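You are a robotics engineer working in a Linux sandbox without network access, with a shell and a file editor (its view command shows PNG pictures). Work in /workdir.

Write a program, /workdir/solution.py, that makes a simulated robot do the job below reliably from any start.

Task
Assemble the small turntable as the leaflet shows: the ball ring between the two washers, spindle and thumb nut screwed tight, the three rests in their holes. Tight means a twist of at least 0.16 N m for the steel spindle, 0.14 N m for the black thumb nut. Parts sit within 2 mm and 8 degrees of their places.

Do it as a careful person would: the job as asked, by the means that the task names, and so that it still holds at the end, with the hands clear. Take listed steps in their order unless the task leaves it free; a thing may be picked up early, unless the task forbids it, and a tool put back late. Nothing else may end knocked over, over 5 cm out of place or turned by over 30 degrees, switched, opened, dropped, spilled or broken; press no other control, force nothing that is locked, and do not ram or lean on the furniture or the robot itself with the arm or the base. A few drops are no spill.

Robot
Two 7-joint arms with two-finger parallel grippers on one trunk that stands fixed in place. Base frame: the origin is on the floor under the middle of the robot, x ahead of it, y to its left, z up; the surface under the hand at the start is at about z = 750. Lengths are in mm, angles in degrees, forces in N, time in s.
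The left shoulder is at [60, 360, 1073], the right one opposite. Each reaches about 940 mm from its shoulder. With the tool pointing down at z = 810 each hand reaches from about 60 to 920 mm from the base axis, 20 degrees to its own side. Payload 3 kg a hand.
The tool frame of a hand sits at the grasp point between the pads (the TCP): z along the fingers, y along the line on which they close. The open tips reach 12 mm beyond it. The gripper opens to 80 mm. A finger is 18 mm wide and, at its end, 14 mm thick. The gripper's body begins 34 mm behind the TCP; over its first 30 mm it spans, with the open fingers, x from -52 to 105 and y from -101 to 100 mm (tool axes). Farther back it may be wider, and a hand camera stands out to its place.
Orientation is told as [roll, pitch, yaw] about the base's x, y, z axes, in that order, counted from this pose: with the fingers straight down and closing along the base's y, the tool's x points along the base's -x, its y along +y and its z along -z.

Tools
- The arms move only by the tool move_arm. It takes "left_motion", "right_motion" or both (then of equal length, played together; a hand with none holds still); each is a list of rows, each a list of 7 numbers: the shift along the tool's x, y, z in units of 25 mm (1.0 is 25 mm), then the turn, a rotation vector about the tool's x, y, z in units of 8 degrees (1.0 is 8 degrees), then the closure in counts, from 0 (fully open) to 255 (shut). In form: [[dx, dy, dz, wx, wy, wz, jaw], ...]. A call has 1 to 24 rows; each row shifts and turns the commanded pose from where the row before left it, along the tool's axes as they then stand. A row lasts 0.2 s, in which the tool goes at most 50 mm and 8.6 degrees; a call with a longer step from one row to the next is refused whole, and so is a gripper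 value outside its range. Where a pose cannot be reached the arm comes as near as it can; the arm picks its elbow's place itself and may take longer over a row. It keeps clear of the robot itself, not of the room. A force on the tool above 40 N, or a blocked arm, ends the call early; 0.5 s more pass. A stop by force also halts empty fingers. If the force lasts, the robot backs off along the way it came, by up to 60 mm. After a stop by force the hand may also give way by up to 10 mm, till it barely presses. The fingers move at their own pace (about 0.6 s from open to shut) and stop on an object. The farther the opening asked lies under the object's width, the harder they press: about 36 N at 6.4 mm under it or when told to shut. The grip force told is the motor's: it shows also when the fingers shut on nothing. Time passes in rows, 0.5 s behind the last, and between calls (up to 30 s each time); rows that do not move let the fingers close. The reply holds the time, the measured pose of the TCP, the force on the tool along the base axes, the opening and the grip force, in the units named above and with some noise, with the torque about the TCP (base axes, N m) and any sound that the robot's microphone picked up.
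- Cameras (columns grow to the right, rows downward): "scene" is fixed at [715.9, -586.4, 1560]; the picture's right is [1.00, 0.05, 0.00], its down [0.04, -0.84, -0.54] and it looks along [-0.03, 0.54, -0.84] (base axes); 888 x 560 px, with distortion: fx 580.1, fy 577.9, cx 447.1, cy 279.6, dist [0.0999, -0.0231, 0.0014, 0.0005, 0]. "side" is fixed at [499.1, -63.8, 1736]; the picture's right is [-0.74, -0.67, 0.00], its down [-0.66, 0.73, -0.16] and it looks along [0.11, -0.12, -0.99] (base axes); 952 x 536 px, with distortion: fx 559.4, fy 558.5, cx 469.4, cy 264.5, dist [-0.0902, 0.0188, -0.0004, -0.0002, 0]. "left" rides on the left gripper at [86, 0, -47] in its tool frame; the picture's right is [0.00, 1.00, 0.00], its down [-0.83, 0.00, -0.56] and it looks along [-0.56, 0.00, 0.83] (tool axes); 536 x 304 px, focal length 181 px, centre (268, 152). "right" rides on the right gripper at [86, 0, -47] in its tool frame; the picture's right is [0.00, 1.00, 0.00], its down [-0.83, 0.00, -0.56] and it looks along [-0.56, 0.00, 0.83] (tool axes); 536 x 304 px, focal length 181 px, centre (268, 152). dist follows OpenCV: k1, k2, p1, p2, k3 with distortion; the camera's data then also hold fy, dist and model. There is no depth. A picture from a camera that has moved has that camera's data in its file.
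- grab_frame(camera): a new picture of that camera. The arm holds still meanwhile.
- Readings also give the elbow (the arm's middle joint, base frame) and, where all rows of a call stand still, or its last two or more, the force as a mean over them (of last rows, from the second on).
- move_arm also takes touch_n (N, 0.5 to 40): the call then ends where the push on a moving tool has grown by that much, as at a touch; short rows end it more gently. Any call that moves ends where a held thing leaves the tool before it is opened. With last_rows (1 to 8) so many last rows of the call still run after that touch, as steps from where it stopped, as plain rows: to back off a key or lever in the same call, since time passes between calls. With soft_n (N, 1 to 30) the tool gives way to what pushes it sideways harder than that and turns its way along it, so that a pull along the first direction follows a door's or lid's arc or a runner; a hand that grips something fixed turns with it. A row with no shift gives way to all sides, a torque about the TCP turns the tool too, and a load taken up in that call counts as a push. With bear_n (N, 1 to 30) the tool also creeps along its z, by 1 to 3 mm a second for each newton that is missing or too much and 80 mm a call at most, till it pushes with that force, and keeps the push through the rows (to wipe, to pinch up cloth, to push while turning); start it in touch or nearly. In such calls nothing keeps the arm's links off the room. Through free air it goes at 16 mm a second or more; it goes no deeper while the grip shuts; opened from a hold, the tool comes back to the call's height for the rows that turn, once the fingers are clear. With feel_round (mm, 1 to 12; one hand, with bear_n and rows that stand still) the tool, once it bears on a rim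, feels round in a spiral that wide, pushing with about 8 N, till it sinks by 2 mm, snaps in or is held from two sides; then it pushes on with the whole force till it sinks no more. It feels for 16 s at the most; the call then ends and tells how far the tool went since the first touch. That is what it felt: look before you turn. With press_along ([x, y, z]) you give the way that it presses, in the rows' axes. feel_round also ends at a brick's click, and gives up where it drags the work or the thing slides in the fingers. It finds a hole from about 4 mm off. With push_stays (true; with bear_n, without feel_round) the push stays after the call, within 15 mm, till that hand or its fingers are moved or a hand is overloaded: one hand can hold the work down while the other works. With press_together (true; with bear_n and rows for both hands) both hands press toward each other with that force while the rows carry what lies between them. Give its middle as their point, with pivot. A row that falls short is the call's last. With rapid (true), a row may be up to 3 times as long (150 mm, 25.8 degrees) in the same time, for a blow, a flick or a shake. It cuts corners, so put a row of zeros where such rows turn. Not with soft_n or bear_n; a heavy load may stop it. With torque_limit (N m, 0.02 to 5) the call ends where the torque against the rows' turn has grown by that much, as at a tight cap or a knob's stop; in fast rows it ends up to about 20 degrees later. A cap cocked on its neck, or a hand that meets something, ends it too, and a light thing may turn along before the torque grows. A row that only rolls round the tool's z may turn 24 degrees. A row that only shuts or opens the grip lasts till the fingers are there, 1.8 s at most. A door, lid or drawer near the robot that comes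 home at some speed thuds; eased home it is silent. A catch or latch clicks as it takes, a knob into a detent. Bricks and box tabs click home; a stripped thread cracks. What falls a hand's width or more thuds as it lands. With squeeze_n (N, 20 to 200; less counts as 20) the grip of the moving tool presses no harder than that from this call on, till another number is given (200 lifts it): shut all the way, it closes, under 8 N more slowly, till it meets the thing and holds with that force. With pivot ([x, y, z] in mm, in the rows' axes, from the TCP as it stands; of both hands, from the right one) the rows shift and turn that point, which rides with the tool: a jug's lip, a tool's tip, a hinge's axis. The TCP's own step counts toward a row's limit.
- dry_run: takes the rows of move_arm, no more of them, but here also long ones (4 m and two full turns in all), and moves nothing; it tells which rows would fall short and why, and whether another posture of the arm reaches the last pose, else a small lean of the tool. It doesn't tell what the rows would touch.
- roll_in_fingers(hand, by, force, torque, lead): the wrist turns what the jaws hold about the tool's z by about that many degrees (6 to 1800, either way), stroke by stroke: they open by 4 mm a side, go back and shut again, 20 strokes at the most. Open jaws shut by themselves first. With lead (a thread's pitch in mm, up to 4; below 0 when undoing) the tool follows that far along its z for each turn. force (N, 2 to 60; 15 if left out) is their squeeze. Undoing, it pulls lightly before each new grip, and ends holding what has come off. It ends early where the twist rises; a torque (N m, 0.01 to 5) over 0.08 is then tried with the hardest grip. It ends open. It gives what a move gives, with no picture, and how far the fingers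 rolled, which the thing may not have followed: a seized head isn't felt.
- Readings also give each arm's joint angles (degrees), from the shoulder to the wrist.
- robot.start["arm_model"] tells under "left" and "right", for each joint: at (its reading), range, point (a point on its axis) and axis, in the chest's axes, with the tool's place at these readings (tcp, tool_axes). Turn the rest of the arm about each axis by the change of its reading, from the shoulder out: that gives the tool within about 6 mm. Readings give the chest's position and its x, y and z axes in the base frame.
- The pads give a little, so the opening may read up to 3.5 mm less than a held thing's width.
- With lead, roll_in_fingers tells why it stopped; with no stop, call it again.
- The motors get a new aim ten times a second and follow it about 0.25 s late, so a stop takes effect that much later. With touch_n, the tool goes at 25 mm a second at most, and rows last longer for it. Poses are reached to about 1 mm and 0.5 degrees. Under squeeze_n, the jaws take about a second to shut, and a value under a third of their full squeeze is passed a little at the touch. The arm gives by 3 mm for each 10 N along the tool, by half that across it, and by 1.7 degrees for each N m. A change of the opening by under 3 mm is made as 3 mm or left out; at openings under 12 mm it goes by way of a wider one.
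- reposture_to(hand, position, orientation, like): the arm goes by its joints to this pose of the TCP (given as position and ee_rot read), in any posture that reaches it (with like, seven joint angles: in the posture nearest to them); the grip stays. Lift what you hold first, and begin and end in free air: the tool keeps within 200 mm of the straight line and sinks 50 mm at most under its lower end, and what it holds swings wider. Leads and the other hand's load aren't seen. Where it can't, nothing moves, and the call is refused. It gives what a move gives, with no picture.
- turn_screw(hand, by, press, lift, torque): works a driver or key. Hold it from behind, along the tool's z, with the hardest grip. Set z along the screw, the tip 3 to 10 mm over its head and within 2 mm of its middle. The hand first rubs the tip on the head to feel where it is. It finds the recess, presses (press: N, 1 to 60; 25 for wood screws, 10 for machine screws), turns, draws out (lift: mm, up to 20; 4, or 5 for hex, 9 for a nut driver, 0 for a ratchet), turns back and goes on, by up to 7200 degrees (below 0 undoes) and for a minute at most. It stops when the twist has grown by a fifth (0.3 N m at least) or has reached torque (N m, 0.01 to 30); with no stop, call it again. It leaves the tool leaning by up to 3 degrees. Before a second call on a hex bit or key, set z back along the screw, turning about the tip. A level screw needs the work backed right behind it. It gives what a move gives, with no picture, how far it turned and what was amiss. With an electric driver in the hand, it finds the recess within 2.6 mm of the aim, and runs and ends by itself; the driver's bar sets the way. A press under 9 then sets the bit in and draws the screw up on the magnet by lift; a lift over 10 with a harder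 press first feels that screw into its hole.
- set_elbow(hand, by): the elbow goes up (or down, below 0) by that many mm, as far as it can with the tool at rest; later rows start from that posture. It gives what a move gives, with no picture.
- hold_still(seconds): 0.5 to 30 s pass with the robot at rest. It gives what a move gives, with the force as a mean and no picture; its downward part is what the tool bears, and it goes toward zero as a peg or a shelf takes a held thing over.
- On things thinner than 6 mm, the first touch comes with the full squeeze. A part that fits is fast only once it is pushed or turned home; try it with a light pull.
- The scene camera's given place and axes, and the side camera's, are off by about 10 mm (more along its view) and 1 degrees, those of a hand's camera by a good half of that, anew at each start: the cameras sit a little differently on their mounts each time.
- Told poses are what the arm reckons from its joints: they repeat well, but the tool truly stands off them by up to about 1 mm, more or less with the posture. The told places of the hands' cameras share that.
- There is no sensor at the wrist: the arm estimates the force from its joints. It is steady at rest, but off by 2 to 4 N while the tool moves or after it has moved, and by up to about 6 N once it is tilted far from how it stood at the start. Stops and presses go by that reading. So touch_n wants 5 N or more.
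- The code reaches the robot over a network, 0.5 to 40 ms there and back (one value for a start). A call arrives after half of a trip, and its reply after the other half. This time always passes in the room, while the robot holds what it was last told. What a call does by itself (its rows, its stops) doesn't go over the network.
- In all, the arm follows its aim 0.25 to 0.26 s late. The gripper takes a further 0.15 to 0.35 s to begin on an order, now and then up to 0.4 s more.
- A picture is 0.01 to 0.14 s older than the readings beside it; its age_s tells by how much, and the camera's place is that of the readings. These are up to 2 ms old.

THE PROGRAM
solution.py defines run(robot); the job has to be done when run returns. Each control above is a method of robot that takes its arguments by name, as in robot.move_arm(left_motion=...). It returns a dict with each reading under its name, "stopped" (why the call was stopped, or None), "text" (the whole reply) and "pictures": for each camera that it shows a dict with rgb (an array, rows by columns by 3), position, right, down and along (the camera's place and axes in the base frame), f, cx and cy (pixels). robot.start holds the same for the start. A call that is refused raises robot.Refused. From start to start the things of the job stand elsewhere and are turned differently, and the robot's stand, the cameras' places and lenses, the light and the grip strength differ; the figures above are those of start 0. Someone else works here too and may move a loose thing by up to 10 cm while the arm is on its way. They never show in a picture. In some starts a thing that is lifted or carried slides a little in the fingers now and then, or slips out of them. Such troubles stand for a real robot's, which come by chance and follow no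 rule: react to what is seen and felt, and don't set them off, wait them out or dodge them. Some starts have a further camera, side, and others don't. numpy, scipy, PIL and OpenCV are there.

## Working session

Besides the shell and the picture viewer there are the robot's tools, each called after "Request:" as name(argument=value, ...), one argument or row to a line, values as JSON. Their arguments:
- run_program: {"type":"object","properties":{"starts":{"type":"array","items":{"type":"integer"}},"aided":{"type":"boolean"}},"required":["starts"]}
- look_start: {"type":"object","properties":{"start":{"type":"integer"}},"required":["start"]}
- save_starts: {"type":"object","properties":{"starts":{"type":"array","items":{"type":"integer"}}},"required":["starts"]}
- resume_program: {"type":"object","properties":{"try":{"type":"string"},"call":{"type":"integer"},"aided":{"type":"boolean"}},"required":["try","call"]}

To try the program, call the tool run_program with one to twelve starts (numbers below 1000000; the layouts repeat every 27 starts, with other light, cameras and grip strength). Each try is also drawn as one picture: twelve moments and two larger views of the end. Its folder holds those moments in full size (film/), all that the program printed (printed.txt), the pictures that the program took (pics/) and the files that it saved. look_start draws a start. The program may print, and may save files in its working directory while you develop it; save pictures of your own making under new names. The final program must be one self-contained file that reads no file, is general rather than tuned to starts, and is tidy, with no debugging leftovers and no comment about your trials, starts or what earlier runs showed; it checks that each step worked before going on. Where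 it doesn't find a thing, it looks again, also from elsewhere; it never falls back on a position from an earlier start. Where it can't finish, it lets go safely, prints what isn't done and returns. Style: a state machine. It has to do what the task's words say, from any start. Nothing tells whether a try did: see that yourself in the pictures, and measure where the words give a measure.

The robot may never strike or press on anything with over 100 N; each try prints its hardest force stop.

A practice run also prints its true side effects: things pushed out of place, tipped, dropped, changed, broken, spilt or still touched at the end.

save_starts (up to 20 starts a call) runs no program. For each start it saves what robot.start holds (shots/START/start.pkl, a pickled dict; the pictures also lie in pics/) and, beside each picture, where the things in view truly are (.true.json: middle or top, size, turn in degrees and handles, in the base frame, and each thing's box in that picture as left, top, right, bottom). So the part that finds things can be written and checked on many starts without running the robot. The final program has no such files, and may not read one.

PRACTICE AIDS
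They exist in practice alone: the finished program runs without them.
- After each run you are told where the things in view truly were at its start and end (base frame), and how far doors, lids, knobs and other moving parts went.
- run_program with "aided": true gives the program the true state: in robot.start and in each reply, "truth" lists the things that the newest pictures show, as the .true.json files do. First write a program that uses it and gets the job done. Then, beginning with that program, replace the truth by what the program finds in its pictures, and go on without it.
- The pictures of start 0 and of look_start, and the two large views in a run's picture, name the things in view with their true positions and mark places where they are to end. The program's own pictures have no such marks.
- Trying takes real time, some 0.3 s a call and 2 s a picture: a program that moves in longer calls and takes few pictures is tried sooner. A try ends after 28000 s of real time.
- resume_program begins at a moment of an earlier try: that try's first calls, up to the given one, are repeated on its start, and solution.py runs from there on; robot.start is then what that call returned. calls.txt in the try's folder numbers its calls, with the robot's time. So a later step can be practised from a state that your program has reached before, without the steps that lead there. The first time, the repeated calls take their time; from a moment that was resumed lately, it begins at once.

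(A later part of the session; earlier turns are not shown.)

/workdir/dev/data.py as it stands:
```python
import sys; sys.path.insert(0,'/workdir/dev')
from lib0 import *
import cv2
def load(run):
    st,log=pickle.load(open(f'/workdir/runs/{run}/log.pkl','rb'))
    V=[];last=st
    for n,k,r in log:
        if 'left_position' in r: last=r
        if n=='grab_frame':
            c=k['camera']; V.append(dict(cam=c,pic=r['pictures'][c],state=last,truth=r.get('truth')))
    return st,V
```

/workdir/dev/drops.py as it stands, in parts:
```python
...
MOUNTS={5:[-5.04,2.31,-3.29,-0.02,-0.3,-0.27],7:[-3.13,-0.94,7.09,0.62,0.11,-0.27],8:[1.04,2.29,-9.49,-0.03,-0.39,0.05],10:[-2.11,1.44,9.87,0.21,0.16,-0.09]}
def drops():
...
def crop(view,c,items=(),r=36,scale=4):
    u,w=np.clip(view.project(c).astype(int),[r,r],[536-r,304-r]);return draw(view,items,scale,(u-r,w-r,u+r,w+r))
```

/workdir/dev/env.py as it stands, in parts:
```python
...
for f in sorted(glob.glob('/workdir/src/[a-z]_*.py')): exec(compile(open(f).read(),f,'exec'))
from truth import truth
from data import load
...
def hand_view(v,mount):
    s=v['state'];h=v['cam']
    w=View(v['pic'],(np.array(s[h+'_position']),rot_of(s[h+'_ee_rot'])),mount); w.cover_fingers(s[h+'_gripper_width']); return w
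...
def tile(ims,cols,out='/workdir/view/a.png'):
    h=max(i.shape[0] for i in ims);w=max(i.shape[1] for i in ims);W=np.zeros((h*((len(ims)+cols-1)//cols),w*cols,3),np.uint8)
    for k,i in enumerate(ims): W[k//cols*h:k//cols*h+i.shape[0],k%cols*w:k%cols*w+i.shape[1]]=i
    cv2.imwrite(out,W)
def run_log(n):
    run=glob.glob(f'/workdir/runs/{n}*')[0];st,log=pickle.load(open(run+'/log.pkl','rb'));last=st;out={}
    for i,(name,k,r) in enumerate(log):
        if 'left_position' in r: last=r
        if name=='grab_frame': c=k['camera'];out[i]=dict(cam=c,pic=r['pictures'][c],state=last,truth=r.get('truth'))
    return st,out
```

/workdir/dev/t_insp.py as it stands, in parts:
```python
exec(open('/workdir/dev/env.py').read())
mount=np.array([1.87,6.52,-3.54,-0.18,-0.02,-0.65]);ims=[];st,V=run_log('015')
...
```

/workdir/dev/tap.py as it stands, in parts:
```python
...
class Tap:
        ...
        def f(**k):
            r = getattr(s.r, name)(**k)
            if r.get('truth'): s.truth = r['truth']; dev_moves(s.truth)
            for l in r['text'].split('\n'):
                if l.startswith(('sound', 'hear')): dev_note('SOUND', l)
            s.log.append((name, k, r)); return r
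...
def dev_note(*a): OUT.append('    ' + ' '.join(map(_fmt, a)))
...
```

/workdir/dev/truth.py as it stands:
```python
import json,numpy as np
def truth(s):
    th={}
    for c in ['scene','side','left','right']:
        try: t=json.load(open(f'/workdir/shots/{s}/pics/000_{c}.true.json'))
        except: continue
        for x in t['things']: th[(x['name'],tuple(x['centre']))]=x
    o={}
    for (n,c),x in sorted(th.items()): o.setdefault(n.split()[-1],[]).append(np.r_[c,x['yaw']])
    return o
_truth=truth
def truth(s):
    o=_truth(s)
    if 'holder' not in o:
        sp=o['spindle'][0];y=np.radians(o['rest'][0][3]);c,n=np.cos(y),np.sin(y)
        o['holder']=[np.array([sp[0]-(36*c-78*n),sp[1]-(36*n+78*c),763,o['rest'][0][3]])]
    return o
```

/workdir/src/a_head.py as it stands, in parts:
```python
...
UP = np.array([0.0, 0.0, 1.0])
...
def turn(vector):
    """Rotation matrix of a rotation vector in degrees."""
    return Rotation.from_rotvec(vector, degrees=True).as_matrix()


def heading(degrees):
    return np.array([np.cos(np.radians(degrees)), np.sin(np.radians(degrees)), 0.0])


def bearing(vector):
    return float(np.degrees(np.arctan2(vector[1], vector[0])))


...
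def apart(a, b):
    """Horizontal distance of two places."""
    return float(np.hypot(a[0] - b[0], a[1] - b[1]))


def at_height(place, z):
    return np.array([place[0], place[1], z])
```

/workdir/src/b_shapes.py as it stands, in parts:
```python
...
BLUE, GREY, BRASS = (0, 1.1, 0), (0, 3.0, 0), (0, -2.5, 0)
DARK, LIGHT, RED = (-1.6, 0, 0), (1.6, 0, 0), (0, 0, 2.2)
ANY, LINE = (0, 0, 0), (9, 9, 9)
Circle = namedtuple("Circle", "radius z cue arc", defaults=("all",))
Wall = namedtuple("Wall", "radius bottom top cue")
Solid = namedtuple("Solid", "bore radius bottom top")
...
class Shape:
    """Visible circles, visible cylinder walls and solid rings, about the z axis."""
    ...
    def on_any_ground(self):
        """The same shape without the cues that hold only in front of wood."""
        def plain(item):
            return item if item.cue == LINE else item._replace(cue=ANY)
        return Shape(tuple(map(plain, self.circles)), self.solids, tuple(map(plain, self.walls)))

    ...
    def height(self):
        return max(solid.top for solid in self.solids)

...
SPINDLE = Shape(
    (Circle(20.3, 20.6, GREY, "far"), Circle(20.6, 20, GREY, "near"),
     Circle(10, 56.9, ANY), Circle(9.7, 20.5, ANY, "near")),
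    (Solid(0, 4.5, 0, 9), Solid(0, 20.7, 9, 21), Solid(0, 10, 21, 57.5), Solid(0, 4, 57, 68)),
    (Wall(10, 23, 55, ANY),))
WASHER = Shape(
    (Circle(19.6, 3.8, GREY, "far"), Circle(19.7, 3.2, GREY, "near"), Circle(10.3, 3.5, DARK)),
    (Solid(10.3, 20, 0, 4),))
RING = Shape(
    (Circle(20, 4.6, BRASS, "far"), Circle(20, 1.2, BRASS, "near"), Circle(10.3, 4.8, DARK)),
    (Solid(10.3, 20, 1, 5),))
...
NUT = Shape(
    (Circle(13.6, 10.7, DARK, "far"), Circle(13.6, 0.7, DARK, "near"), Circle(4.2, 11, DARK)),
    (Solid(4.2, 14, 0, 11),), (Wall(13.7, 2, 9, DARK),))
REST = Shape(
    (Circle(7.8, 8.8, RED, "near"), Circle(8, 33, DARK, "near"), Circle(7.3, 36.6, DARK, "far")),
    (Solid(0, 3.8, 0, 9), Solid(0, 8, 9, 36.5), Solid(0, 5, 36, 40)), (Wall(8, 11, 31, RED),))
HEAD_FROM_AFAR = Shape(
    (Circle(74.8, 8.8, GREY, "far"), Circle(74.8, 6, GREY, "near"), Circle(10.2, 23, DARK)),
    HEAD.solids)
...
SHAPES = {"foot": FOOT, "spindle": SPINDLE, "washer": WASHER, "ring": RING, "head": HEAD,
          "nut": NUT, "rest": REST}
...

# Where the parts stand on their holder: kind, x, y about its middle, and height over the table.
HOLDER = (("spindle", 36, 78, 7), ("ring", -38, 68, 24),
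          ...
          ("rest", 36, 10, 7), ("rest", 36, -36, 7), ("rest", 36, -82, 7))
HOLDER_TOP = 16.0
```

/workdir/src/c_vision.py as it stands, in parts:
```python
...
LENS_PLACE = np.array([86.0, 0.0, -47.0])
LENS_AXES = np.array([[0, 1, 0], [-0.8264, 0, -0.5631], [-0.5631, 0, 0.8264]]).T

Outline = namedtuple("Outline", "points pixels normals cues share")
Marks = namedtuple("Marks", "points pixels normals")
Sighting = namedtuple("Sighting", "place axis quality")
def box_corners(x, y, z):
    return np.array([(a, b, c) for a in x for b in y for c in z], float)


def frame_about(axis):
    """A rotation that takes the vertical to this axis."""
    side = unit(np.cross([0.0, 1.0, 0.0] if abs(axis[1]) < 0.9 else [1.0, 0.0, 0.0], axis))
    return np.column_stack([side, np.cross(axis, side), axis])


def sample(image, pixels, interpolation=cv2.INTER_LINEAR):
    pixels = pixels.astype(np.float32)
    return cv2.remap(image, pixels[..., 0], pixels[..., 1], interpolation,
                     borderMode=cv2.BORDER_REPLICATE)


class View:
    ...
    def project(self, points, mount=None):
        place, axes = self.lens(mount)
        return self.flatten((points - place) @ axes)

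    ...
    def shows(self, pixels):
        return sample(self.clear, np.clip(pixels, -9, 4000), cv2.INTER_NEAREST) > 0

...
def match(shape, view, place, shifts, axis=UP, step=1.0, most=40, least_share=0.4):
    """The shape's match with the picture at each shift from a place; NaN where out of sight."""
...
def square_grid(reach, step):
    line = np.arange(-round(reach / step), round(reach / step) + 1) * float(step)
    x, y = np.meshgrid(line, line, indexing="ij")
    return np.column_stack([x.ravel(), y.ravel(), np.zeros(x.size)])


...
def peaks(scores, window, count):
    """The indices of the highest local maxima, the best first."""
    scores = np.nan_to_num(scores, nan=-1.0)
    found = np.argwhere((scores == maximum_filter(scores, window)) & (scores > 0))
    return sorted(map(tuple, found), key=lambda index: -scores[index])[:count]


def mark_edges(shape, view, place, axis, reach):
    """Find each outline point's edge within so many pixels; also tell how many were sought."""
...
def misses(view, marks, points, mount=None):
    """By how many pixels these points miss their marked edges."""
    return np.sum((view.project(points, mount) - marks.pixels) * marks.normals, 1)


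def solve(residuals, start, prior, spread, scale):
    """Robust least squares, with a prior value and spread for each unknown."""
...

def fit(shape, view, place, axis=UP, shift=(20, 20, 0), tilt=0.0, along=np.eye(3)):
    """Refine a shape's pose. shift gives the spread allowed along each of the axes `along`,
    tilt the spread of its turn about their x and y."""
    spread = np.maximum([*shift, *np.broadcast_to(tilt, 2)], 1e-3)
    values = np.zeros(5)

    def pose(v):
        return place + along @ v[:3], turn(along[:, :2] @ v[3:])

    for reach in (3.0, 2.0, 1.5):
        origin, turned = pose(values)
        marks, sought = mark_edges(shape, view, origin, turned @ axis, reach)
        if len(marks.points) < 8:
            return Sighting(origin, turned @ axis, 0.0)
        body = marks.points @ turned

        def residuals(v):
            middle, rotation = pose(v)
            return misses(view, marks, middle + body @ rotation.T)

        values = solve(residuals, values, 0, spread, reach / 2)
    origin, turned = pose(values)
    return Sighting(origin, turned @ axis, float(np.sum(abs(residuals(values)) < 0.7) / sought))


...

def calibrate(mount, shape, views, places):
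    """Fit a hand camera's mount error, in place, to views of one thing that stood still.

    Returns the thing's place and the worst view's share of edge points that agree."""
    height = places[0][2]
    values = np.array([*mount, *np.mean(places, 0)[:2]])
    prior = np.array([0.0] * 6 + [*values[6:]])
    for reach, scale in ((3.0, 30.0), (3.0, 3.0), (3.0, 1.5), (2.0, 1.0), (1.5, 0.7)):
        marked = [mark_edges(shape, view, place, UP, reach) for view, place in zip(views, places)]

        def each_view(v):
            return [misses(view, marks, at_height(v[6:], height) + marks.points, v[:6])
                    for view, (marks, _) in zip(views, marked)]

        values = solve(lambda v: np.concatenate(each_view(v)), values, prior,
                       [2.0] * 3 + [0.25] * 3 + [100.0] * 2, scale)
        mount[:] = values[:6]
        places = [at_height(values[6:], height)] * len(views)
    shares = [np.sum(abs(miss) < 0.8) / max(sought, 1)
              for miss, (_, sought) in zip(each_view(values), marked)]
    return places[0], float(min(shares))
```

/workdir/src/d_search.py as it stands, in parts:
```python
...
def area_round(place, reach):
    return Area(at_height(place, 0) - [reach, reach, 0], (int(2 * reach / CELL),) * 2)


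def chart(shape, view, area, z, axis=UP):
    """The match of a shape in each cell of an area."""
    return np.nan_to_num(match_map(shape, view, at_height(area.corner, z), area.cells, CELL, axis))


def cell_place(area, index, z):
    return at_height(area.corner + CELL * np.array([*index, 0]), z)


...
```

View /workdir/view/a.png

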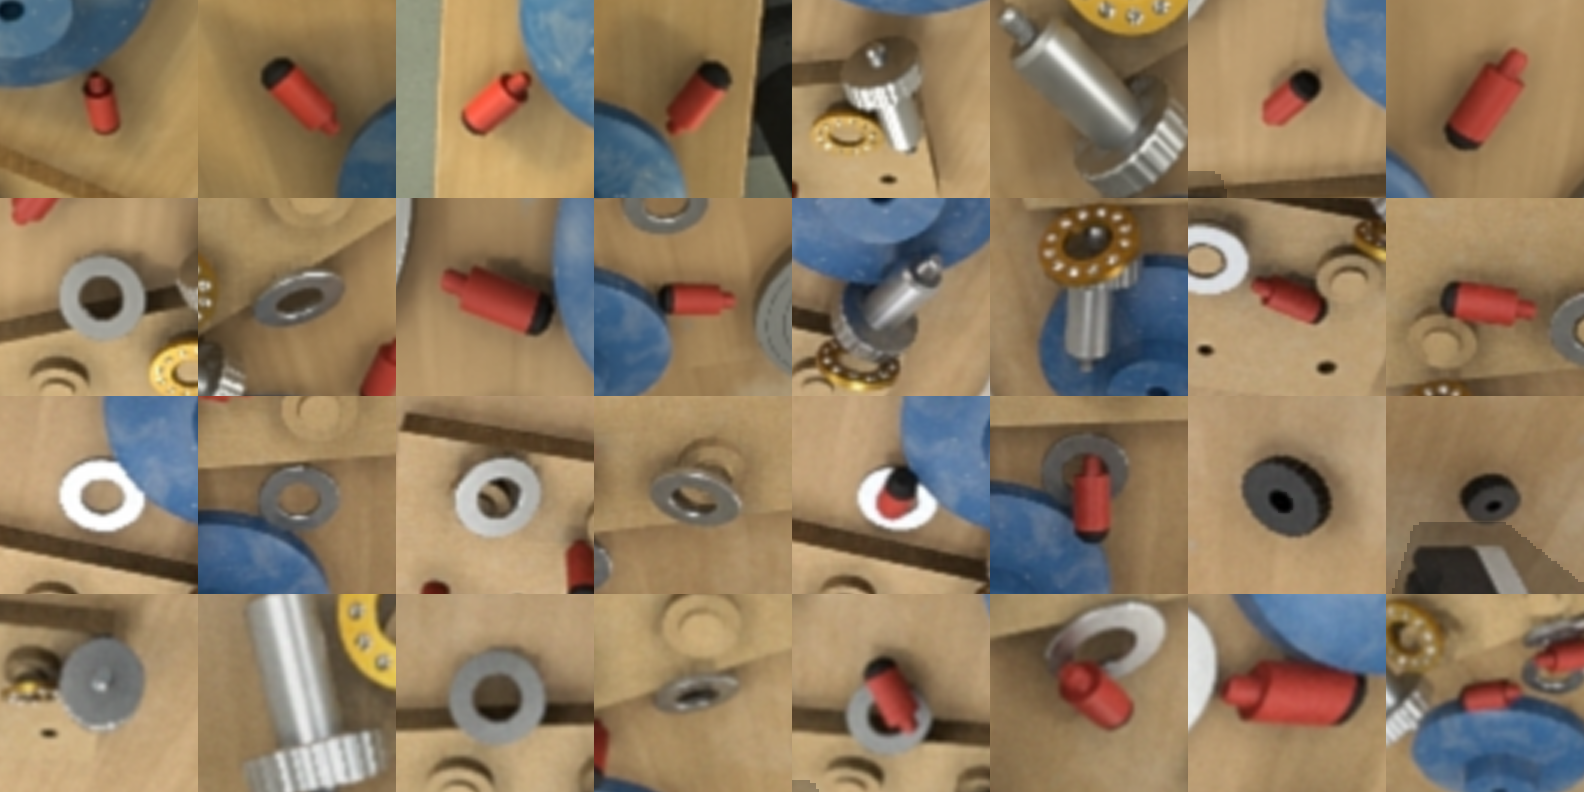

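```bash
cd /workdir && python - <<'EOF'
s=open('src/b_shapes.py').read()
s=s.replace('''# Where the parts stand on their holder''','''# A part that has fallen over shows its walls rather than its top.
ON_ITS_SIDE = {
    "spindle": Shape(
        (Circle(4.2, 0.3, ANY), Circle(20.4, 9.3, ANY), Circle(20.4, 20.7, ANY),
         Circle(10, 56.9, ANY), Circle(3.7, 68, ANY)), SPINDLE.solids,
        (Wall(4.5, 1, 8, GREY), Wall(20.7, 10, 20, GREY), Wall(10, 23, 55, GREY),
         Wall(4, 60, 67, GREY))),
    "nut": Shape(
        (Circle(13.6, 0.5, ANY), Circle(13.6, 10.5, ANY)), NUT.solids, NUT.walls),
    "rest": Shape(
        (Circle(3.6, 0.3, ANY), Circle(7.8, 9.2, ANY), Circle(8, 33, ANY), Circle(5, 39, ANY)),
        REST.solids, (Wall(3.8, 1, 8, RED), Wall(8, 11, 31, RED), Wall(7.6, 34, 37, DARK)))}

# The tilts in which each part can lie on a level surface, or leaning on a low edge.
LEVEL_TILTS = {"spindle": (0, 29, 106.5), "washer": (0,), "ring": (0,), "head": (0,),
               "nut": (0, 90), "rest": (0, 90)}
LEANING_TILTS = {"spindle": (75,), "washer": (28,), "ring": (28,), "head": (12,),
                 "nut": (35,), "rest": (50,)}


def tilt_of(axis):
    return float(np.degrees(np.arccos(np.clip(axis[2], -1, 1))))


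def tilted(tilt, toward):
    return turn(tilt * heading(toward + 90)) @ UP


def looks(kind, axis, on_wood=True):
    """The shape by which a part is known when its axis points this way."""
    shape = ON_ITS_SIDE.get(kind, SHAPES[kind]) if tilt_of(axis) > 45 else SHAPES[kind]
    return shape if on_wood else shape.on_any_ground()


# Where the parts stand on their holder''')
s=s.replace('''HOLDER_TOP = 16.0
''','''HOLDER_SIZE = np.array([136.0, 216.0, 16.0])
PEG = Shape((), (Solid(0, 15, 16, 24), Solid(0, 10, 24, 27)))

# The leaflet stands on its long edge and leans back: its width, depth and height.
LEAFLET_SIZE = np.array([420.0, 134.0, 265.0])
''')
s=s.replace('''            return item if item.cue == LINE else item._replace(cue=ANY)''','''            return item if item.cue in (LINE, RED) else item._replace(cue=ANY)''')
open('src/b_shapes.py','w').write(s)

s=open('src/c_vision.py').read()
a=s.index('def fit(');b=s.index('def calibrate(')
s=s[:a]+'''def fit(shape, views, place, axis=UP, shift=(20, 20, 0), tilt=0.0, along=np.eye(3)):
    """Refine a shape's pose. shift gives the spread allowed along each of the axes `along`,
    tilt the spread of its turn about their x and y."""
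    spread = np.maximum([*shift, *np.broadcast_to(tilt, 2)], 1e-3)
    values = np.zeros(5)

    def pose(v):
        return place + along @ v[:3], turn(along[:, :2] @ v[3:])

    for reach in (3.0, 2.0, 1.5):
        origin, turned = pose(values)
        marked, sought = zip(*(mark_edges(shape, view, origin, turned @ axis, reach)
                               for view in views))
        if sum(len(marks.points) for marks in marked) < 8:
            return Sighting(origin, turned @ axis, 0.0)

        def residuals(v):
            middle, rotation = pose(v)
            return np.concatenate([misses(view, marks, middle + marks.points @ turned @ rotation.T)
                                   for view, marks in zip(views, marked)])

        values = solve(residuals, values, 0, spread, reach / 2)
    origin, turned = pose(values)
    agreeing = np.sum(abs(residuals(values)) < 0.7)
    return Sighting(origin, turned @ axis, float(agreeing / sum(sought)))


def find(shape, view, near, reach, axis=UP, step=1.0, least_share=0.4):
    """The best sighting of a shape within reach of a place at the same height, and its match."""
    shifts = square_grid(reach, step)
    scores = match(shape, view, near, shifts, axis, step, least_share=least_share)
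    if np.isnan(scores).all():
        return Sighting(near, axis, 0.0), 0.0
    sighting = fit(shape, [view], near + shifts[np.nanargmax(scores)], axis)
    score = match(shape, view, sighting.place, HERE, axis, least_share=least_share)
    return sighting, float(np.nan_to_num(score[0]))


'''+s[b:]
s=s.replace('''Outline = namedtuple(''','''HERE = np.zeros((1, 3))

Outline = namedtuple(''',1).replace("0.8264]]).T\n\nHERE","0.8264]]).T\nHERE")
open('src/c_vision.py','w').write(s)

s=open('src/d_search.py').read()
s=s.rstrip('\n')+'''


def leaflet_sheet(middle, yaw, across, upward):
    """Points on the leaflet, by their shares of its width from the middle and of its height."""
    local = np.column_stack([across, upward, upward]) * LEAFLET_SIZE
    return middle + local @ turn(yaw * UP).T


def search_leaflet(views, foot):
    """The middle of the leaflet's lower edge and its turn; None if it is not seen."""
    line = np.linspace(0.04, 0.96, 12)
    ones = np.ones_like(line)
    across = np.concatenate([line - 0.5, line - 0.5, -ones / 2, ones / 2])
    upward = np.concatenate([0 * ones, ones, line, line])
    best = (0.35, None)
    for yaw in bearing(foot) - 90 + np.arange(-90, 91, 3):
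        shifts = np.array([(u, n, 0) for u in range(-300, 301, 10) for n in range(80, 400, 8)])
        middles = foot + shifts @ turn(yaw * UP).T
        total, count = 0, 0
        for view in views:
            inside, outside = (
                view.project(middles[:, None] + leaflet_sheet(
                    0, yaw, across * size, 0.5 + (upward - 0.5) * size)) for size in (0.96, 1.04))
            step = sample(view.tones, inside) - sample(view.tones, outside)
            shown = view.shows(inside) & view.shows(outside)
            paler = np.maximum(step @ np.float32(GREY), -step @ np.float32(DARK))
            total, count = total + np.sum(np.clip(paler, -0.5, 1) * shown, 1), count + shown.sum(1)
        scores = total / np.maximum(count, 0.5 * len(views) * len(across))
        if scores.max() > best[0]:
            best = (scores.max(), (middles[scores.argmax()], yaw))
    dev_note("leaflet", best)  # DEV
    return best[1]


# --------------------------------------------------------------------------- hunting a stray part

Guess = namedtuple("Guess", "score middle axis on_wood")


def attitudes(kind):
    """Axes in which a part may come to lie."""
    for tilt in LEVEL_TILTS[kind] + LEANING_TILTS[kind]:
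        for toward in np.linspace(0, 360, 1 + int(17.5 * np.sin(np.radians(tilt))), endpoint=False):
            yield tilted(tilt, toward)


def lower_end(kind, middle, axis):
    return middle - SHAPES[kind].height / 2 * axis


def settle(kind, views, guess, swing, reach, step):
    """The guess, shifted and swung to where it matches best in all views together."""
    line = np.arange(-reach, reach + 0.1, step)
    shifts = box_corners(line, line, line)
    swings = np.arange(-swing, swing + 1, 10)
    found = []
    for vector in box_corners(swings, swings, [0]):
        axis = turn(frame_about(guess.axis) @ vector) @ guess.axis
        shape, place = looks(kind, axis, guess.on_wood), lower_end(kind, guess.middle, axis)
        scores = np.mean([np.nan_to_num(match(shape, view, place, shifts, axis, step, most=24),
                                        nan=0.25) for view in views], 0)
        found.append(Guess(scores.max(), guess.middle + shifts[scores.argmax()], axis,
                           guess.on_wood))
    return max(found, key=lambda entry: entry.score)


def best_apart(guesses, count, taken):
    """The best guesses that differ from each other and lie on none of the places taken."""
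    kept = []
    for guess in sorted(guesses, key=lambda entry: -entry.score):
        alike = any(np.linalg.norm(guess.middle - other.middle) < 10
                    and guess.axis @ other.axis > 0.8 for other in kept)
        if not alike and all(np.linalg.norm(guess.middle - place) > 12 for place in taken):
            kept.append(guess)
            if len(kept) == count:
                break
    return kept


def first_guesses(kind, views, area, z, on_wood):
    """Where single views suggest a part in some attitude, on a surface near this height."""
    for axis in attitudes(kind):
        shape = HEAD_FROM_AFAR if kind == "head" and on_wood else looks(kind, axis, on_wood)
        lift = shape.height / 2 * abs(axis[2]) + min(shape.radius, 20) * np.hypot(*axis[:2])
        level = lower_end(kind, (z + lift) * UP, axis)[2]
        for view in views:
            scores = chart(shape, view, area, level, axis)
            for index in peaks(scores, 9, 6):
                middle = cell_place(area, index, level) + shape.height / 2 * axis
                yield Guess(scores[index], middle, axis, on_wood)


def exact_pose(kind, views, guess):
    """Fit a guess to the views; a tilt near that of a part lying level is taken for it."""
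    shape = looks(kind, guess.axis, guess.on_wood)
    free = fit(shape, views, lower_end(kind, guess.middle, guess.axis), guess.axis, (9, 9, 9), 15,
               frame_about(guess.axis))
    for tilt in LEVEL_TILTS[kind]:
        if abs(tilt - tilt_of(free.axis)) < 5:
            axis = tilted(tilt, bearing(free.axis))
            middle = free.place + shape.height / 2 * free.axis
            return fit(shape, views, lower_end(kind, middle, axis), axis, (9, 9, 9))
    return free


def hunt(kind, views, grounds, taken):
    """The likeliest sighting of a part on these (area, height, is it wood) grounds.

    Its quality tells how sure it is; also tell whether it was seen as on wood."""
    guesses = [guess for ground in grounds
               for guess in best_apart(first_guesses(kind, views, *ground), 20, taken)]
    guesses = [settle(kind, views, guess, 0, 15, 3) for guess in guesses]
    guesses = [settle(kind, views, guess, 20, 4.5, 1.5) for guess in best_apart(guesses, 6, taken)]
    found = [(Sighting(HERE[0], UP, 0.0), True)]
    for guess in best_apart(guesses, 6, taken):
        sighting = exact_pose(kind, views, guess)
        found.append((sighting._replace(quality=sighting.quality * guess.score), guess.on_wood))
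    dev_note("hunt", [(f.place, tilt_of(f.axis), f.quality, w) for f, w in sorted(found, key=lambda e: -e[0].quality)[:4]])  # DEV
    return max(found, key=lambda entry: entry[0].quality)
'''
open('src/d_search.py','w').write(s)
s=open('dev/env.py').read()
s=s.replace("from truth import truth","NOTES=[]\ndef dev_note(*a): NOTES.append(a)\nfrom truth import truth")
open('dev/env.py','w').write(s)
EOF
cat > dev/t_hunt.py <<'EOF'
exec(open('/workdir/dev/env.py').read());exec(open('/workdir/dev/drops.py').read())
D=drops();sel=eval(sys.argv[1]);ims=[]
for i in sel:
    d=D[i];t=time.time();k=d['kind'];foot=at_height(truth(d['s'])['foot'][0],750)
    taken=[c for n,c in d['others'] if n not in('foot','holder','leaflet') and (n==k or k in('washer','spindle'))]
    sg,w=hunt(k,d['views'],[(area_round(d['spot'],150),758,True),(area_round(foot,75),770,False)],taken)
    mid=sg.place+SHAPES[k].height/2*sg.axis
    rest=[round(q,2) for p,_,q,_ in NOTES[-1][1] if apart(p,sg.place)>45][:1]
    print(i,k,'err',np.round(mid-d['centre'],1),'tilt',d['tilt'],round(tilt_of(sg.axis)),'q%.2f'%sg.quality,w,rest,'%.0fs'%(time.time()-t),flush=True)
    ims.append(crop(d['views'][1],d['centre'],[(looks(k,sg.axis),sg.place,sg.axis,(0,255,0))],r=36,scale=3))
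if len(sys.argv)>2: tile(ims,7)
EOF
(python dev/t_hunt.py "range(0,17)" > /tmp/h1.txt 2>&1 &  python dev/t_hunt.py "range(17,34)" > /tmp/h2.txt 2>&1; wait); cat /tmp/h1.txt /tmp/h2.txt
```

```text
0 rest err [ 0.  -0.8 -0.6] tilt 0 0 q0.88 True [] 10s
1 rest err [-0.1 -1.  -0.1] tilt 90 90 q0.74 True [np.float64(0.27)] 10s
2 rest err [ 0.5 -0.5 -0.3] tilt 90 90 q0.74 True [0.0] 9s
3 ring err [-44.   14.7  10.6] tilt 0 49 q0.36 False [np.float64(0.33)] 3s
4 washer err [ 0.7 -1.2 -0.4] tilt 0 0 q0.99 False [np.float64(0.4)] 3s
5 washer err [ 0.6 -0.6 -0.3] tilt 0 0 q0.60 True [np.float64(0.47)] 3s
6 nut err [ 0.3 -0.7  0.1] tilt 0 0 q0.96 True [] 6s
7 spindle err [ 0.4 -0.3  0. ] tilt 0 0 q0.74 True [np.float64(0.33)] 17s
8 head err [0.6 0.3 0.2] tilt 16 16 q0.24 False [np.float64(0.01)] 6s
9 spindle err [ 0.3 -0.4 -1.7] tilt 74 75 q0.49 True [np.float64(0.17)] 19s
10 rest err [ 0.  -0.4 -0.6] tilt 90 90 q0.74 True [np.float64(0.28)] 11s
11 ring err [-22.5  26.2   7.3] tilt 0 42 q0.36 False [np.float64(0.28)] 4s
12 washer err [-0.2 -0.1 -1. ] tilt 30 29 q0.83 True [np.float64(0.51)] 4s
13 rest err [-0.  -0.1 -0.5] tilt 0 0 q0.83 True [np.float64(0.32)] 9s
14 washer err [-0.3 -0.6 -1. ] tilt 0 0 q0.65 True [np.float64(0.6)] 3s
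15 rest err [-0.4 -0.2 -0.5] tilt 90 90 q0.77 True [np.float64(0.27)] 8s
16 nut err [ 0.3  0.2 -0.1] tilt 0 0 q0.95 True [] 7s
17 head err [-0.6 -0.6 -0.9] tilt 8 8 q0.25 True [np.float64(0.01)] 6s
18 spindle err [0.5 1.3 0.3] tilt 74 75 q0.46 False [np.float64(0.29)] 18s
19 rest err [-1.3  1.2 -0.2] tilt 90 90 q0.75 True [np.float64(0.34)] 9s
20 washer err [-0.4  0.3 -0.3] tilt 180 0 q0.93 False [np.float64(0.45)] 3s
21 rest err [-0.6  0.8 -0.6] tilt 0 0 q0.87 True [np.float64(0.34)] 9s
22 washer err [-0.3  0.  -1. ] tilt 23 22 q0.66 True [np.float64(0.54)] 3s
23 rest err [-0.3  0.8 -0.8] tilt 65 65 q0.71 True [] 9s
24 nut err [-0.8 -0.3  0.3] tilt 180 0 q0.97 True [np.float64(0.55)] 6s
25 head err [-1.   0.3 -0.1] tilt 0 0 q0.60 True [np.float64(0.02)] 6s
26 spindle err [-0.  -0.1 -0.1] tilt 107 106 q0.42 True [np.float64(0.2)] 18s
27 rest err [-0.2 -0.6 -0.6] tilt 0 0 q0.74 True [np.float64(0.31)] 10s
28 washer err [ 0.3 -0.9 -0.2] tilt 29 28 q0.65 True [np.float64(0.48)] 4s
29 rest err [-0.5 -0.5  0.3] tilt 113 110 q0.70 True [np.float64(0.27)] 10s
30 washer err [-0.2 -0.8 -0.2] tilt 0 0 q0.77 False [np.float64(0.42)] 3s
31 rest err [ 0.4  0.8 -1.1] tilt 90 90 q0.63 True [np.float64(0.27)] 8s
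32 nut err [ 0.1 -0.7 -0.5] tilt 0 0 q0.88 True [np.float64(0.44)] 6s
33 head err [ 1.  -0.9 -0.2] tilt 8 8 q0.14 True [np.float64(0.01)] 6s
```

```bash
cd /workdir && cat > /tmp/t.py <<'EOF'
exec(open('/workdir/dev/env.py').read());exec(open('/workdir/dev/drops.py').read())
D=drops();ims=[]
for i in (3,11):
    d=D[i];p=d['centre']-3*UP
    print(d['spot'],d['centre'],[match(RING,v,p,HERE)[0] for v in d['views']],[match(RING.on_any_ground(),v,p,HERE)[0] for v in d['views']])
    ims+=[crop(v,d['centre'],[(RING,p,UP,(0,255,0))],r=36,scale=3) for v in d['views']]
for i in (14,22,12):
    d=D[i];foot=at_height(truth(d['s'])['foot'][0],750)
    taken=[c for n,c in d['others'] if n not in('foot','holder','leaflet')]
    hunt('washer',d['views'],[(area_round(d['spot'],150),758,True),(area_round(foot,75),770,False)],taken)
    print(NOTES[-1][1],foot)
    f=[e for e in NOTES[-1][1] if apart(e[0],d['centre'])>30][0]
    ims+=[crop(v,f[0],[(WASHER,f[0],UP,(0,255,0))],r=36,scale=3) for v in d['views'][:2]]
tile(ims,6)
EOF
python /tmp/t.py
```

```text
[677.7 -33.9 886.6] [701. -34. 753.] [np.float64(0.49722710434271367), np.float64(0.4105476846500319), np.float64(0.2459256649017334)] [np.float64(0.8905828047771843), np.float64(0.7161833315479512), np.float64(0.7162206356342022)]
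[763.8 -73.1 887.4] [ 806. -116.  777.] [np.float64(0.5755605113749601), np.float64(0.4928713018243963), np.float64(0.6231181035276319)] [np.float64(0.7818781015824299), np.float64(0.8438337846235795), np.float64(0.8547118765408875)]
[(array([ 707.7 , -126.63,  749.03]), 0.0, np.float64(0.6482403836358345), True), (array([784.9 , -93.76, 785.  ]), 53.23117044542639, np.float64(0.5952644193263167), False), (array([741.03,  24.17, 762.05]), 41.444826627081184, np.float64(0.38725069836453274), False), (array([717.43,  37.06, 762.81]), 43.36913442923541, np.float64(0.31557942613378753), False)] [701. -11. 750.]
[(array([685.71, -59.75, 773.17]), 22.216117969406035, np.float64(0.6552094852770243), True), (array([681.04,  34.04, 770.77]), 44.62222306414544, np.float64(0.5352843708493598), False), (array([748.16,  74.64, 764.78]), 35.907953205955735, np.float64(0.4850311832600273), False), (array([701.09, 115.32, 786.31]), 34.060522141993374, np.float64(0.36045160659699915), False)] [687. 108. 750.]
[(array([ 755.66, -129.45,  759.29]), 28.966012802723636, np.float64(0.8250734376262616), True), (array([789.46, -92.45, 784.06]), 51.019986392500805, np.float64(0.505771246096373), False), (array([740.03,  24.69, 762.36]), 43.95796257009569, np.float64(0.39173507654387574), False), (array([716.8 ,  34.94, 766.09]), 40.358359412057304, np.float64(0.3719113875622951), False)] [701. -11. 750.]
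```

View /workdir/view/a.png

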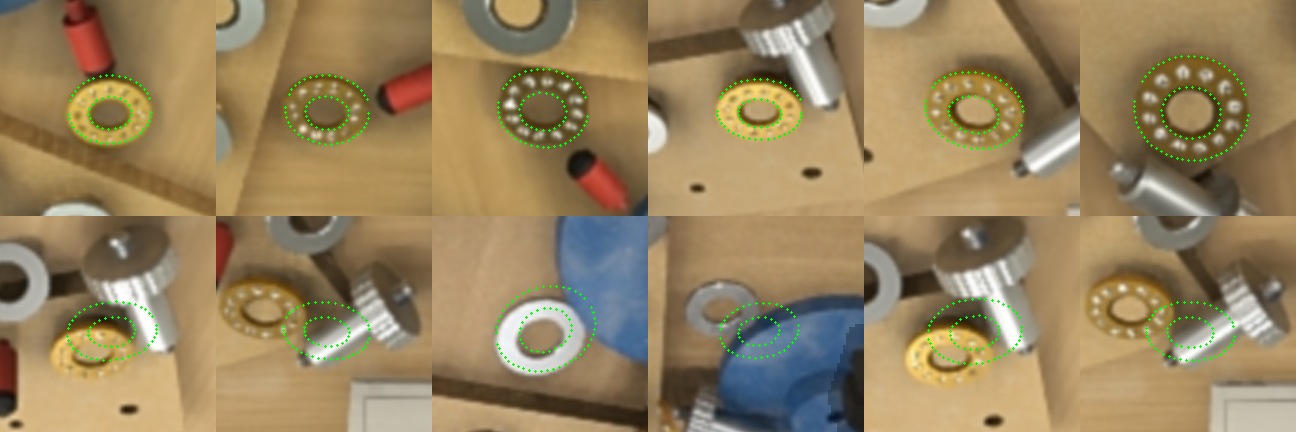

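```bash
cd /workdir && python - <<'EOF'
s=open('src/b_shapes.py').read()
a=s.index('def looks(');b=s.index('# Where the parts stand on their holder')
s=s[:a]+'''def looks(kind, axis):
    """The shape by which a part is known on any ground when its axis points this way."""
    if tilt_of(axis) > 45 and kind in ON_ITS_SIDE:
        return ON_ITS_SIDE[kind]
    return (HEAD_FROM_AFAR if kind == "head" else SHAPES[kind]).on_any_ground()


'''+s[b:]
s=s.replace('''(Wall(4.5, 1, 8, GREY), Wall(20.7, 10, 20, GREY), Wall(10, 23, 55, GREY),
         Wall(4, 60, 67, GREY))),''','''(Wall(4.5, 1, 8, ANY), Wall(20.7, 10, 20, ANY), Wall(10, 23, 55, ANY),
         Wall(4, 60, 67, ANY))),''')
open('src/b_shapes.py','w').write(s)
s=open('src/d_search.py').read()
a=s.index('Guess = namedtuple')
s=s[:a]+'''Guess = namedtuple("Guess", "score middle axis")


def attitudes(kind):
    """Axes in which a part may come to lie."""
    for tilt in LEVEL_TILTS[kind] + LEANING_TILTS[kind]:
        count = 1 + int(17.5 * np.sin(np.radians(tilt)))
        for toward in np.linspace(0, 360, count, endpoint=False):
            yield tilted(tilt, toward)


def lower_end(kind, middle, axis):
    return middle - SHAPES[kind].height / 2 * axis


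def first_guesses(kind, views, area, z):
    """Where single views suggest a part in some attitude, on a surface near this height."""
    for axis in attitudes(kind):
        shape = looks(kind, axis)
        lift = shape.height / 2 * abs(axis[2]) + min(shape.radius, 20) * np.hypot(*axis[:2])
        level = lower_end(kind, (z + lift) * UP, axis)[2]
        for view in views:
            scores = chart(shape, view, area, level, axis)
            for index in peaks(scores, 9, 6):
                middle = cell_place(area, index, level) + shape.height / 2 * axis
                yield Guess(scores[index], middle, axis)


def settle(kind, views, guess, swing, reach, step):
    """The guess, shifted and swung to where it matches best in all views together."""
    line = np.arange(-reach, reach + 0.1, step)
    shifts = box_corners(line, line, line)
    swings = np.arange(-swing, swing + 1, 10)
    found = []
    for vector in box_corners(swings, swings, [0]):
        axis = turn(frame_about(guess.axis) @ vector) @ guess.axis
        shape, place = looks(kind, axis), lower_end(kind, guess.middle, axis)
        scores = np.mean([np.nan_to_num(match(shape, view, place, shifts, axis, step, most=24),
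                                        nan=0.4) for view in views], 0)
        found.append(Guess(scores.max(), guess.middle + shifts[scores.argmax()], axis))
    return max(found, key=lambda entry: entry.score)


def best_apart(guesses, count, taken):
    """The best guesses that differ from each other and lie on none of the places taken."""
    kept = []
    for guess in sorted(guesses, key=lambda entry: -entry.score):
        alike = any(np.linalg.norm(guess.middle - other.middle) < 10
                    and guess.axis @ other.axis > 0.8 for other in kept)
        if len(kept) < count and not alike and all(
                np.linalg.norm(guess.middle - place) > 12 for place in taken):
            kept.append(guess)
    return kept


def exact_pose(kind, views, guess):
    """Fit a guess to the views; a tilt near that of a part lying level is taken for it."""
    shape = looks(kind, guess.axis)
    found = fit(shape, views, lower_end(kind, guess.middle, guess.axis), guess.axis, (9, 9, 9), 15,
                frame_about(guess.axis))
    for tilt in LEVEL_TILTS[kind]:
        if abs(tilt - tilt_of(found.axis)) < 5:
            axis = tilted(tilt, bearing(found.axis))
            middle = found.place + shape.height / 2 * found.axis
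            found = fit(shape, views, lower_end(kind, middle, axis), axis, (9, 9, 9))
    return found._replace(quality=found.quality * guess.score)


def hunt(kind, views, grounds, taken):
    """The likeliest sighting of a part in any attitude on these (area, height) grounds."""
    guesses = [guess for ground in grounds
               for guess in best_apart(first_guesses(kind, views, *ground), 30, taken)]
    guesses = [settle(kind, views, guess, 0, 15, 3) for guess in guesses]
    guesses = [settle(kind, views, guess, 20, 4.5, 1.5) for guess in best_apart(guesses, 8, taken)]
    found = [exact_pose(kind, views, guess) for guess in best_apart(guesses, 8, taken)]
    dev_note("hunt", [(f.place, tilt_of(f.axis), f.quality) for f in sorted(found, key=lambda e: -e.quality)[:5]])  # DEV
    return max(found, key=lambda sighting: sighting.quality, default=Sighting(HERE[0], UP, 0.0))
'''
open('src/d_search.py','w').write(s)
EOF
cat > dev/t_hunt.py <<'EOF'
exec(open('/workdir/dev/env.py').read());exec(open('/workdir/dev/drops.py').read())
D=drops();sel=eval(sys.argv[1]);ims=[]
for i in sel:
    d=D[i];t=time.time();k=d['kind'];foot=at_height(truth(d['s'])['foot'][0],750)
    taken=[c for n,c in d['others'] if n not in('foot','holder','leaflet') and (n==k or k in('washer','spindle','ring'))]
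    sg=hunt(k,d['views'],[(area_round(d['spot'],150),760),(area_round(foot,75),780)],taken)
    mid=sg.place+SHAPES[k].height/2*sg.axis
    rest=[float(round(q,2)) for p,_,q in NOTES[-1][1] if apart(p,sg.place)>45][:1]
    print(i,k,'err',np.round(mid-d['centre'],1),'tilt',d['tilt'],round(tilt_of(sg.axis)),'q%.2f'%sg.quality,rest,'%.0fs'%(time.time()-t),flush=True)
EOF
(python dev/t_hunt.py "range(0,17)" > /tmp/h1.txt 2>&1 &  python dev/t_hunt.py "range(17,34)" > /tmp/h2.txt 2>&1; wait); cat /tmp/h1.txt /tmp/h2.txt | sort -k2,2
cat > /tmp/t.py <<'EOF'
exec(open('/workdir/dev/env.py').read());exec(open('/workdir/dev/drops.py').read())
M=dict(MOUNTS);M[6]=[1.74,3.7,-3.56,-.37,-.01,.14];M[9]=[-4.54,.95,11.98,-.28,.24,.33]
for s in (5,6,7,8,9,10):
    st,v=run_log(f'022_start{s}');ks=sorted(v)[4:6];t=time.time()
    r=search_leaflet([hand_view(v[k],np.array(M[s])) for k in ks],at_height(truth(s)['foot'][0],750))
    L=truth(s).get('leaflet',[np.array([862,213,883,-43])])[0];m=L[:3]-96*heading(L[3]+90)
    print(s,NOTES[-1][1][0],r and ((r[0]-m)@turn(L[3]*UP),r[1]-L[3]),time.time()-t)
EOF
python /tmp/t.py
```

```text
17 head err [-0.7 -0.6 -0.7] tilt 8 8 q0.74 [0.27] 4s
25 head err [-1.   0.4  0.1] tilt 0 0 q0.94 [0.25] 3s
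33 head err [ 0.8 -0.7  0.1] tilt 8 8 q0.70 [0.23] 3s
8 head err [0.4 0.6 0.5] tilt 16 16 q0.77 [0.21] 4s
16 nut err [ 0.3  0.2 -0.2] tilt 0 0 q1.00 [0.42] 7s
24 nut err [-0.8 -0.3  0.3] tilt 180 0 q1.00 [0.5] 7s
32 nut err [ 0.1 -0.7 -0.5] tilt 0 0 q0.96 [0.49] 7s
6 nut err [ 0.3 -0.7  0.1] tilt 0 0 q1.00 [] 7s
0 rest err [ 0.  -0.8 -0.6] tilt 0 0 q0.89 [] 11s
1 rest err [-0.1 -1.  -0.1] tilt 90 90 q0.73 [0.27] 10s
10 rest err [ 0.  -0.4 -0.6] tilt 90 90 q0.74 [0.26] 11s
13 rest err [-0.  -0.  -0.5] tilt 0 0 q0.88 [0.32] 11s
15 rest err [-0.4 -0.2 -0.5] tilt 90 90 q0.76 [0.31] 10s
19 rest err [-1.4  1.2 -0.2] tilt 90 90 q0.76 [0.32] 11s
2 rest err [ 0.6 -0.6 -0.4] tilt 90 90 q0.74 [0.29] 11s
21 rest err [-0.6  0.8 -0.6] tilt 0 0 q0.87 [0.37] 10s
23 rest err [-0.2  0.8 -0.8] tilt 65 65 q0.73 [0.31] 10s
27 rest err [-0.3 -0.6 -0.6] tilt 0 0 q0.81 [0.26] 10s
29 rest err [-0.5 -0.5  0.2] tilt 113 110 q0.69 [0.29] 11s
31 rest err [ 0.4  0.8 -1. ] tilt 90 90 q0.66 [0.34] 10s
11 ring err [-0.1 -0.1 -1. ] tilt 0 0 q0.60 [] 5s
3 ring err [ 0.9 -1.1 -0.5] tilt 0 0 q0.58 [0.56] 4s
18 spindle err [ 0.   1.3 -0.3] tilt 74 73 q0.54 [0.3] 19s
26 spindle err [-0.  -0.1 -0.1] tilt 107 106 q0.45 [0.31] 19s
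7 spindle err [ 0.4 -0.4  0. ] tilt 0 0 q0.76 [0.34] 18s
9 spindle err [  6.8 -24.7  -0.9] tilt 74 95 q0.28 [0.25] 19s
12 washer err [-0.2 -0.1 -1. ] tilt 30 29 q0.89 [0.51] 4s
14 washer err [-0.3 -0.6 -0.9] tilt 0 0 q0.93 [0.48] 4s
20 washer err [-0.4  0.3 -0.3] tilt 180 0 q0.93 [0.55] 4s
22 washer err [-0.3  0.  -0.9] tilt 23 22 q0.85 [0.54] 4s
28 washer err [ 0.3 -0.8 -0.1] tilt 29 28 q0.74 [0.36] 5s
30 washer err [-0.2 -0.8 -0.2] tilt 0 0 q0.93 [0.45] 4s
4 washer err [ 0.7 -1.2 -0.4] tilt 0 0 q0.99 [0.44] 4s
5 washer err [ 0.6 -0.6 -0.3] tilt 0 0 q0.91 [0.62] 4s
5 0.6713000933329264 (array([  -4.42,    4.37, -133.  ]), np.float64(-1.2220020419211295)) 2.5499696731567383
6 0.5308097998301188 (array([  -4.57,   -4.7 , -133.  ]), np.float64(-0.5322945838908879)) 2.3402745723724365
7 0.7590381304423014 (array([  -3.3 ,    0.33, -133.  ]), np.float64(0.10099593127564788)) 2.233445644378662
8 0.8706396420796713 (array([   1.92,    4.82, -133.  ]), np.float64(0.9340782155682916)) 2.022632122039795
9 0.8537821769714355 (array([   0.6 ,   -2.26, -133.  ]), np.float64(0.6247650397653359)) 2.9669528007507324
10 0.8101867039998373 (array([  -5.33,   -4.57, -133.  ]), np.float64(0.2094863177919848)) 2.974231719970703
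```

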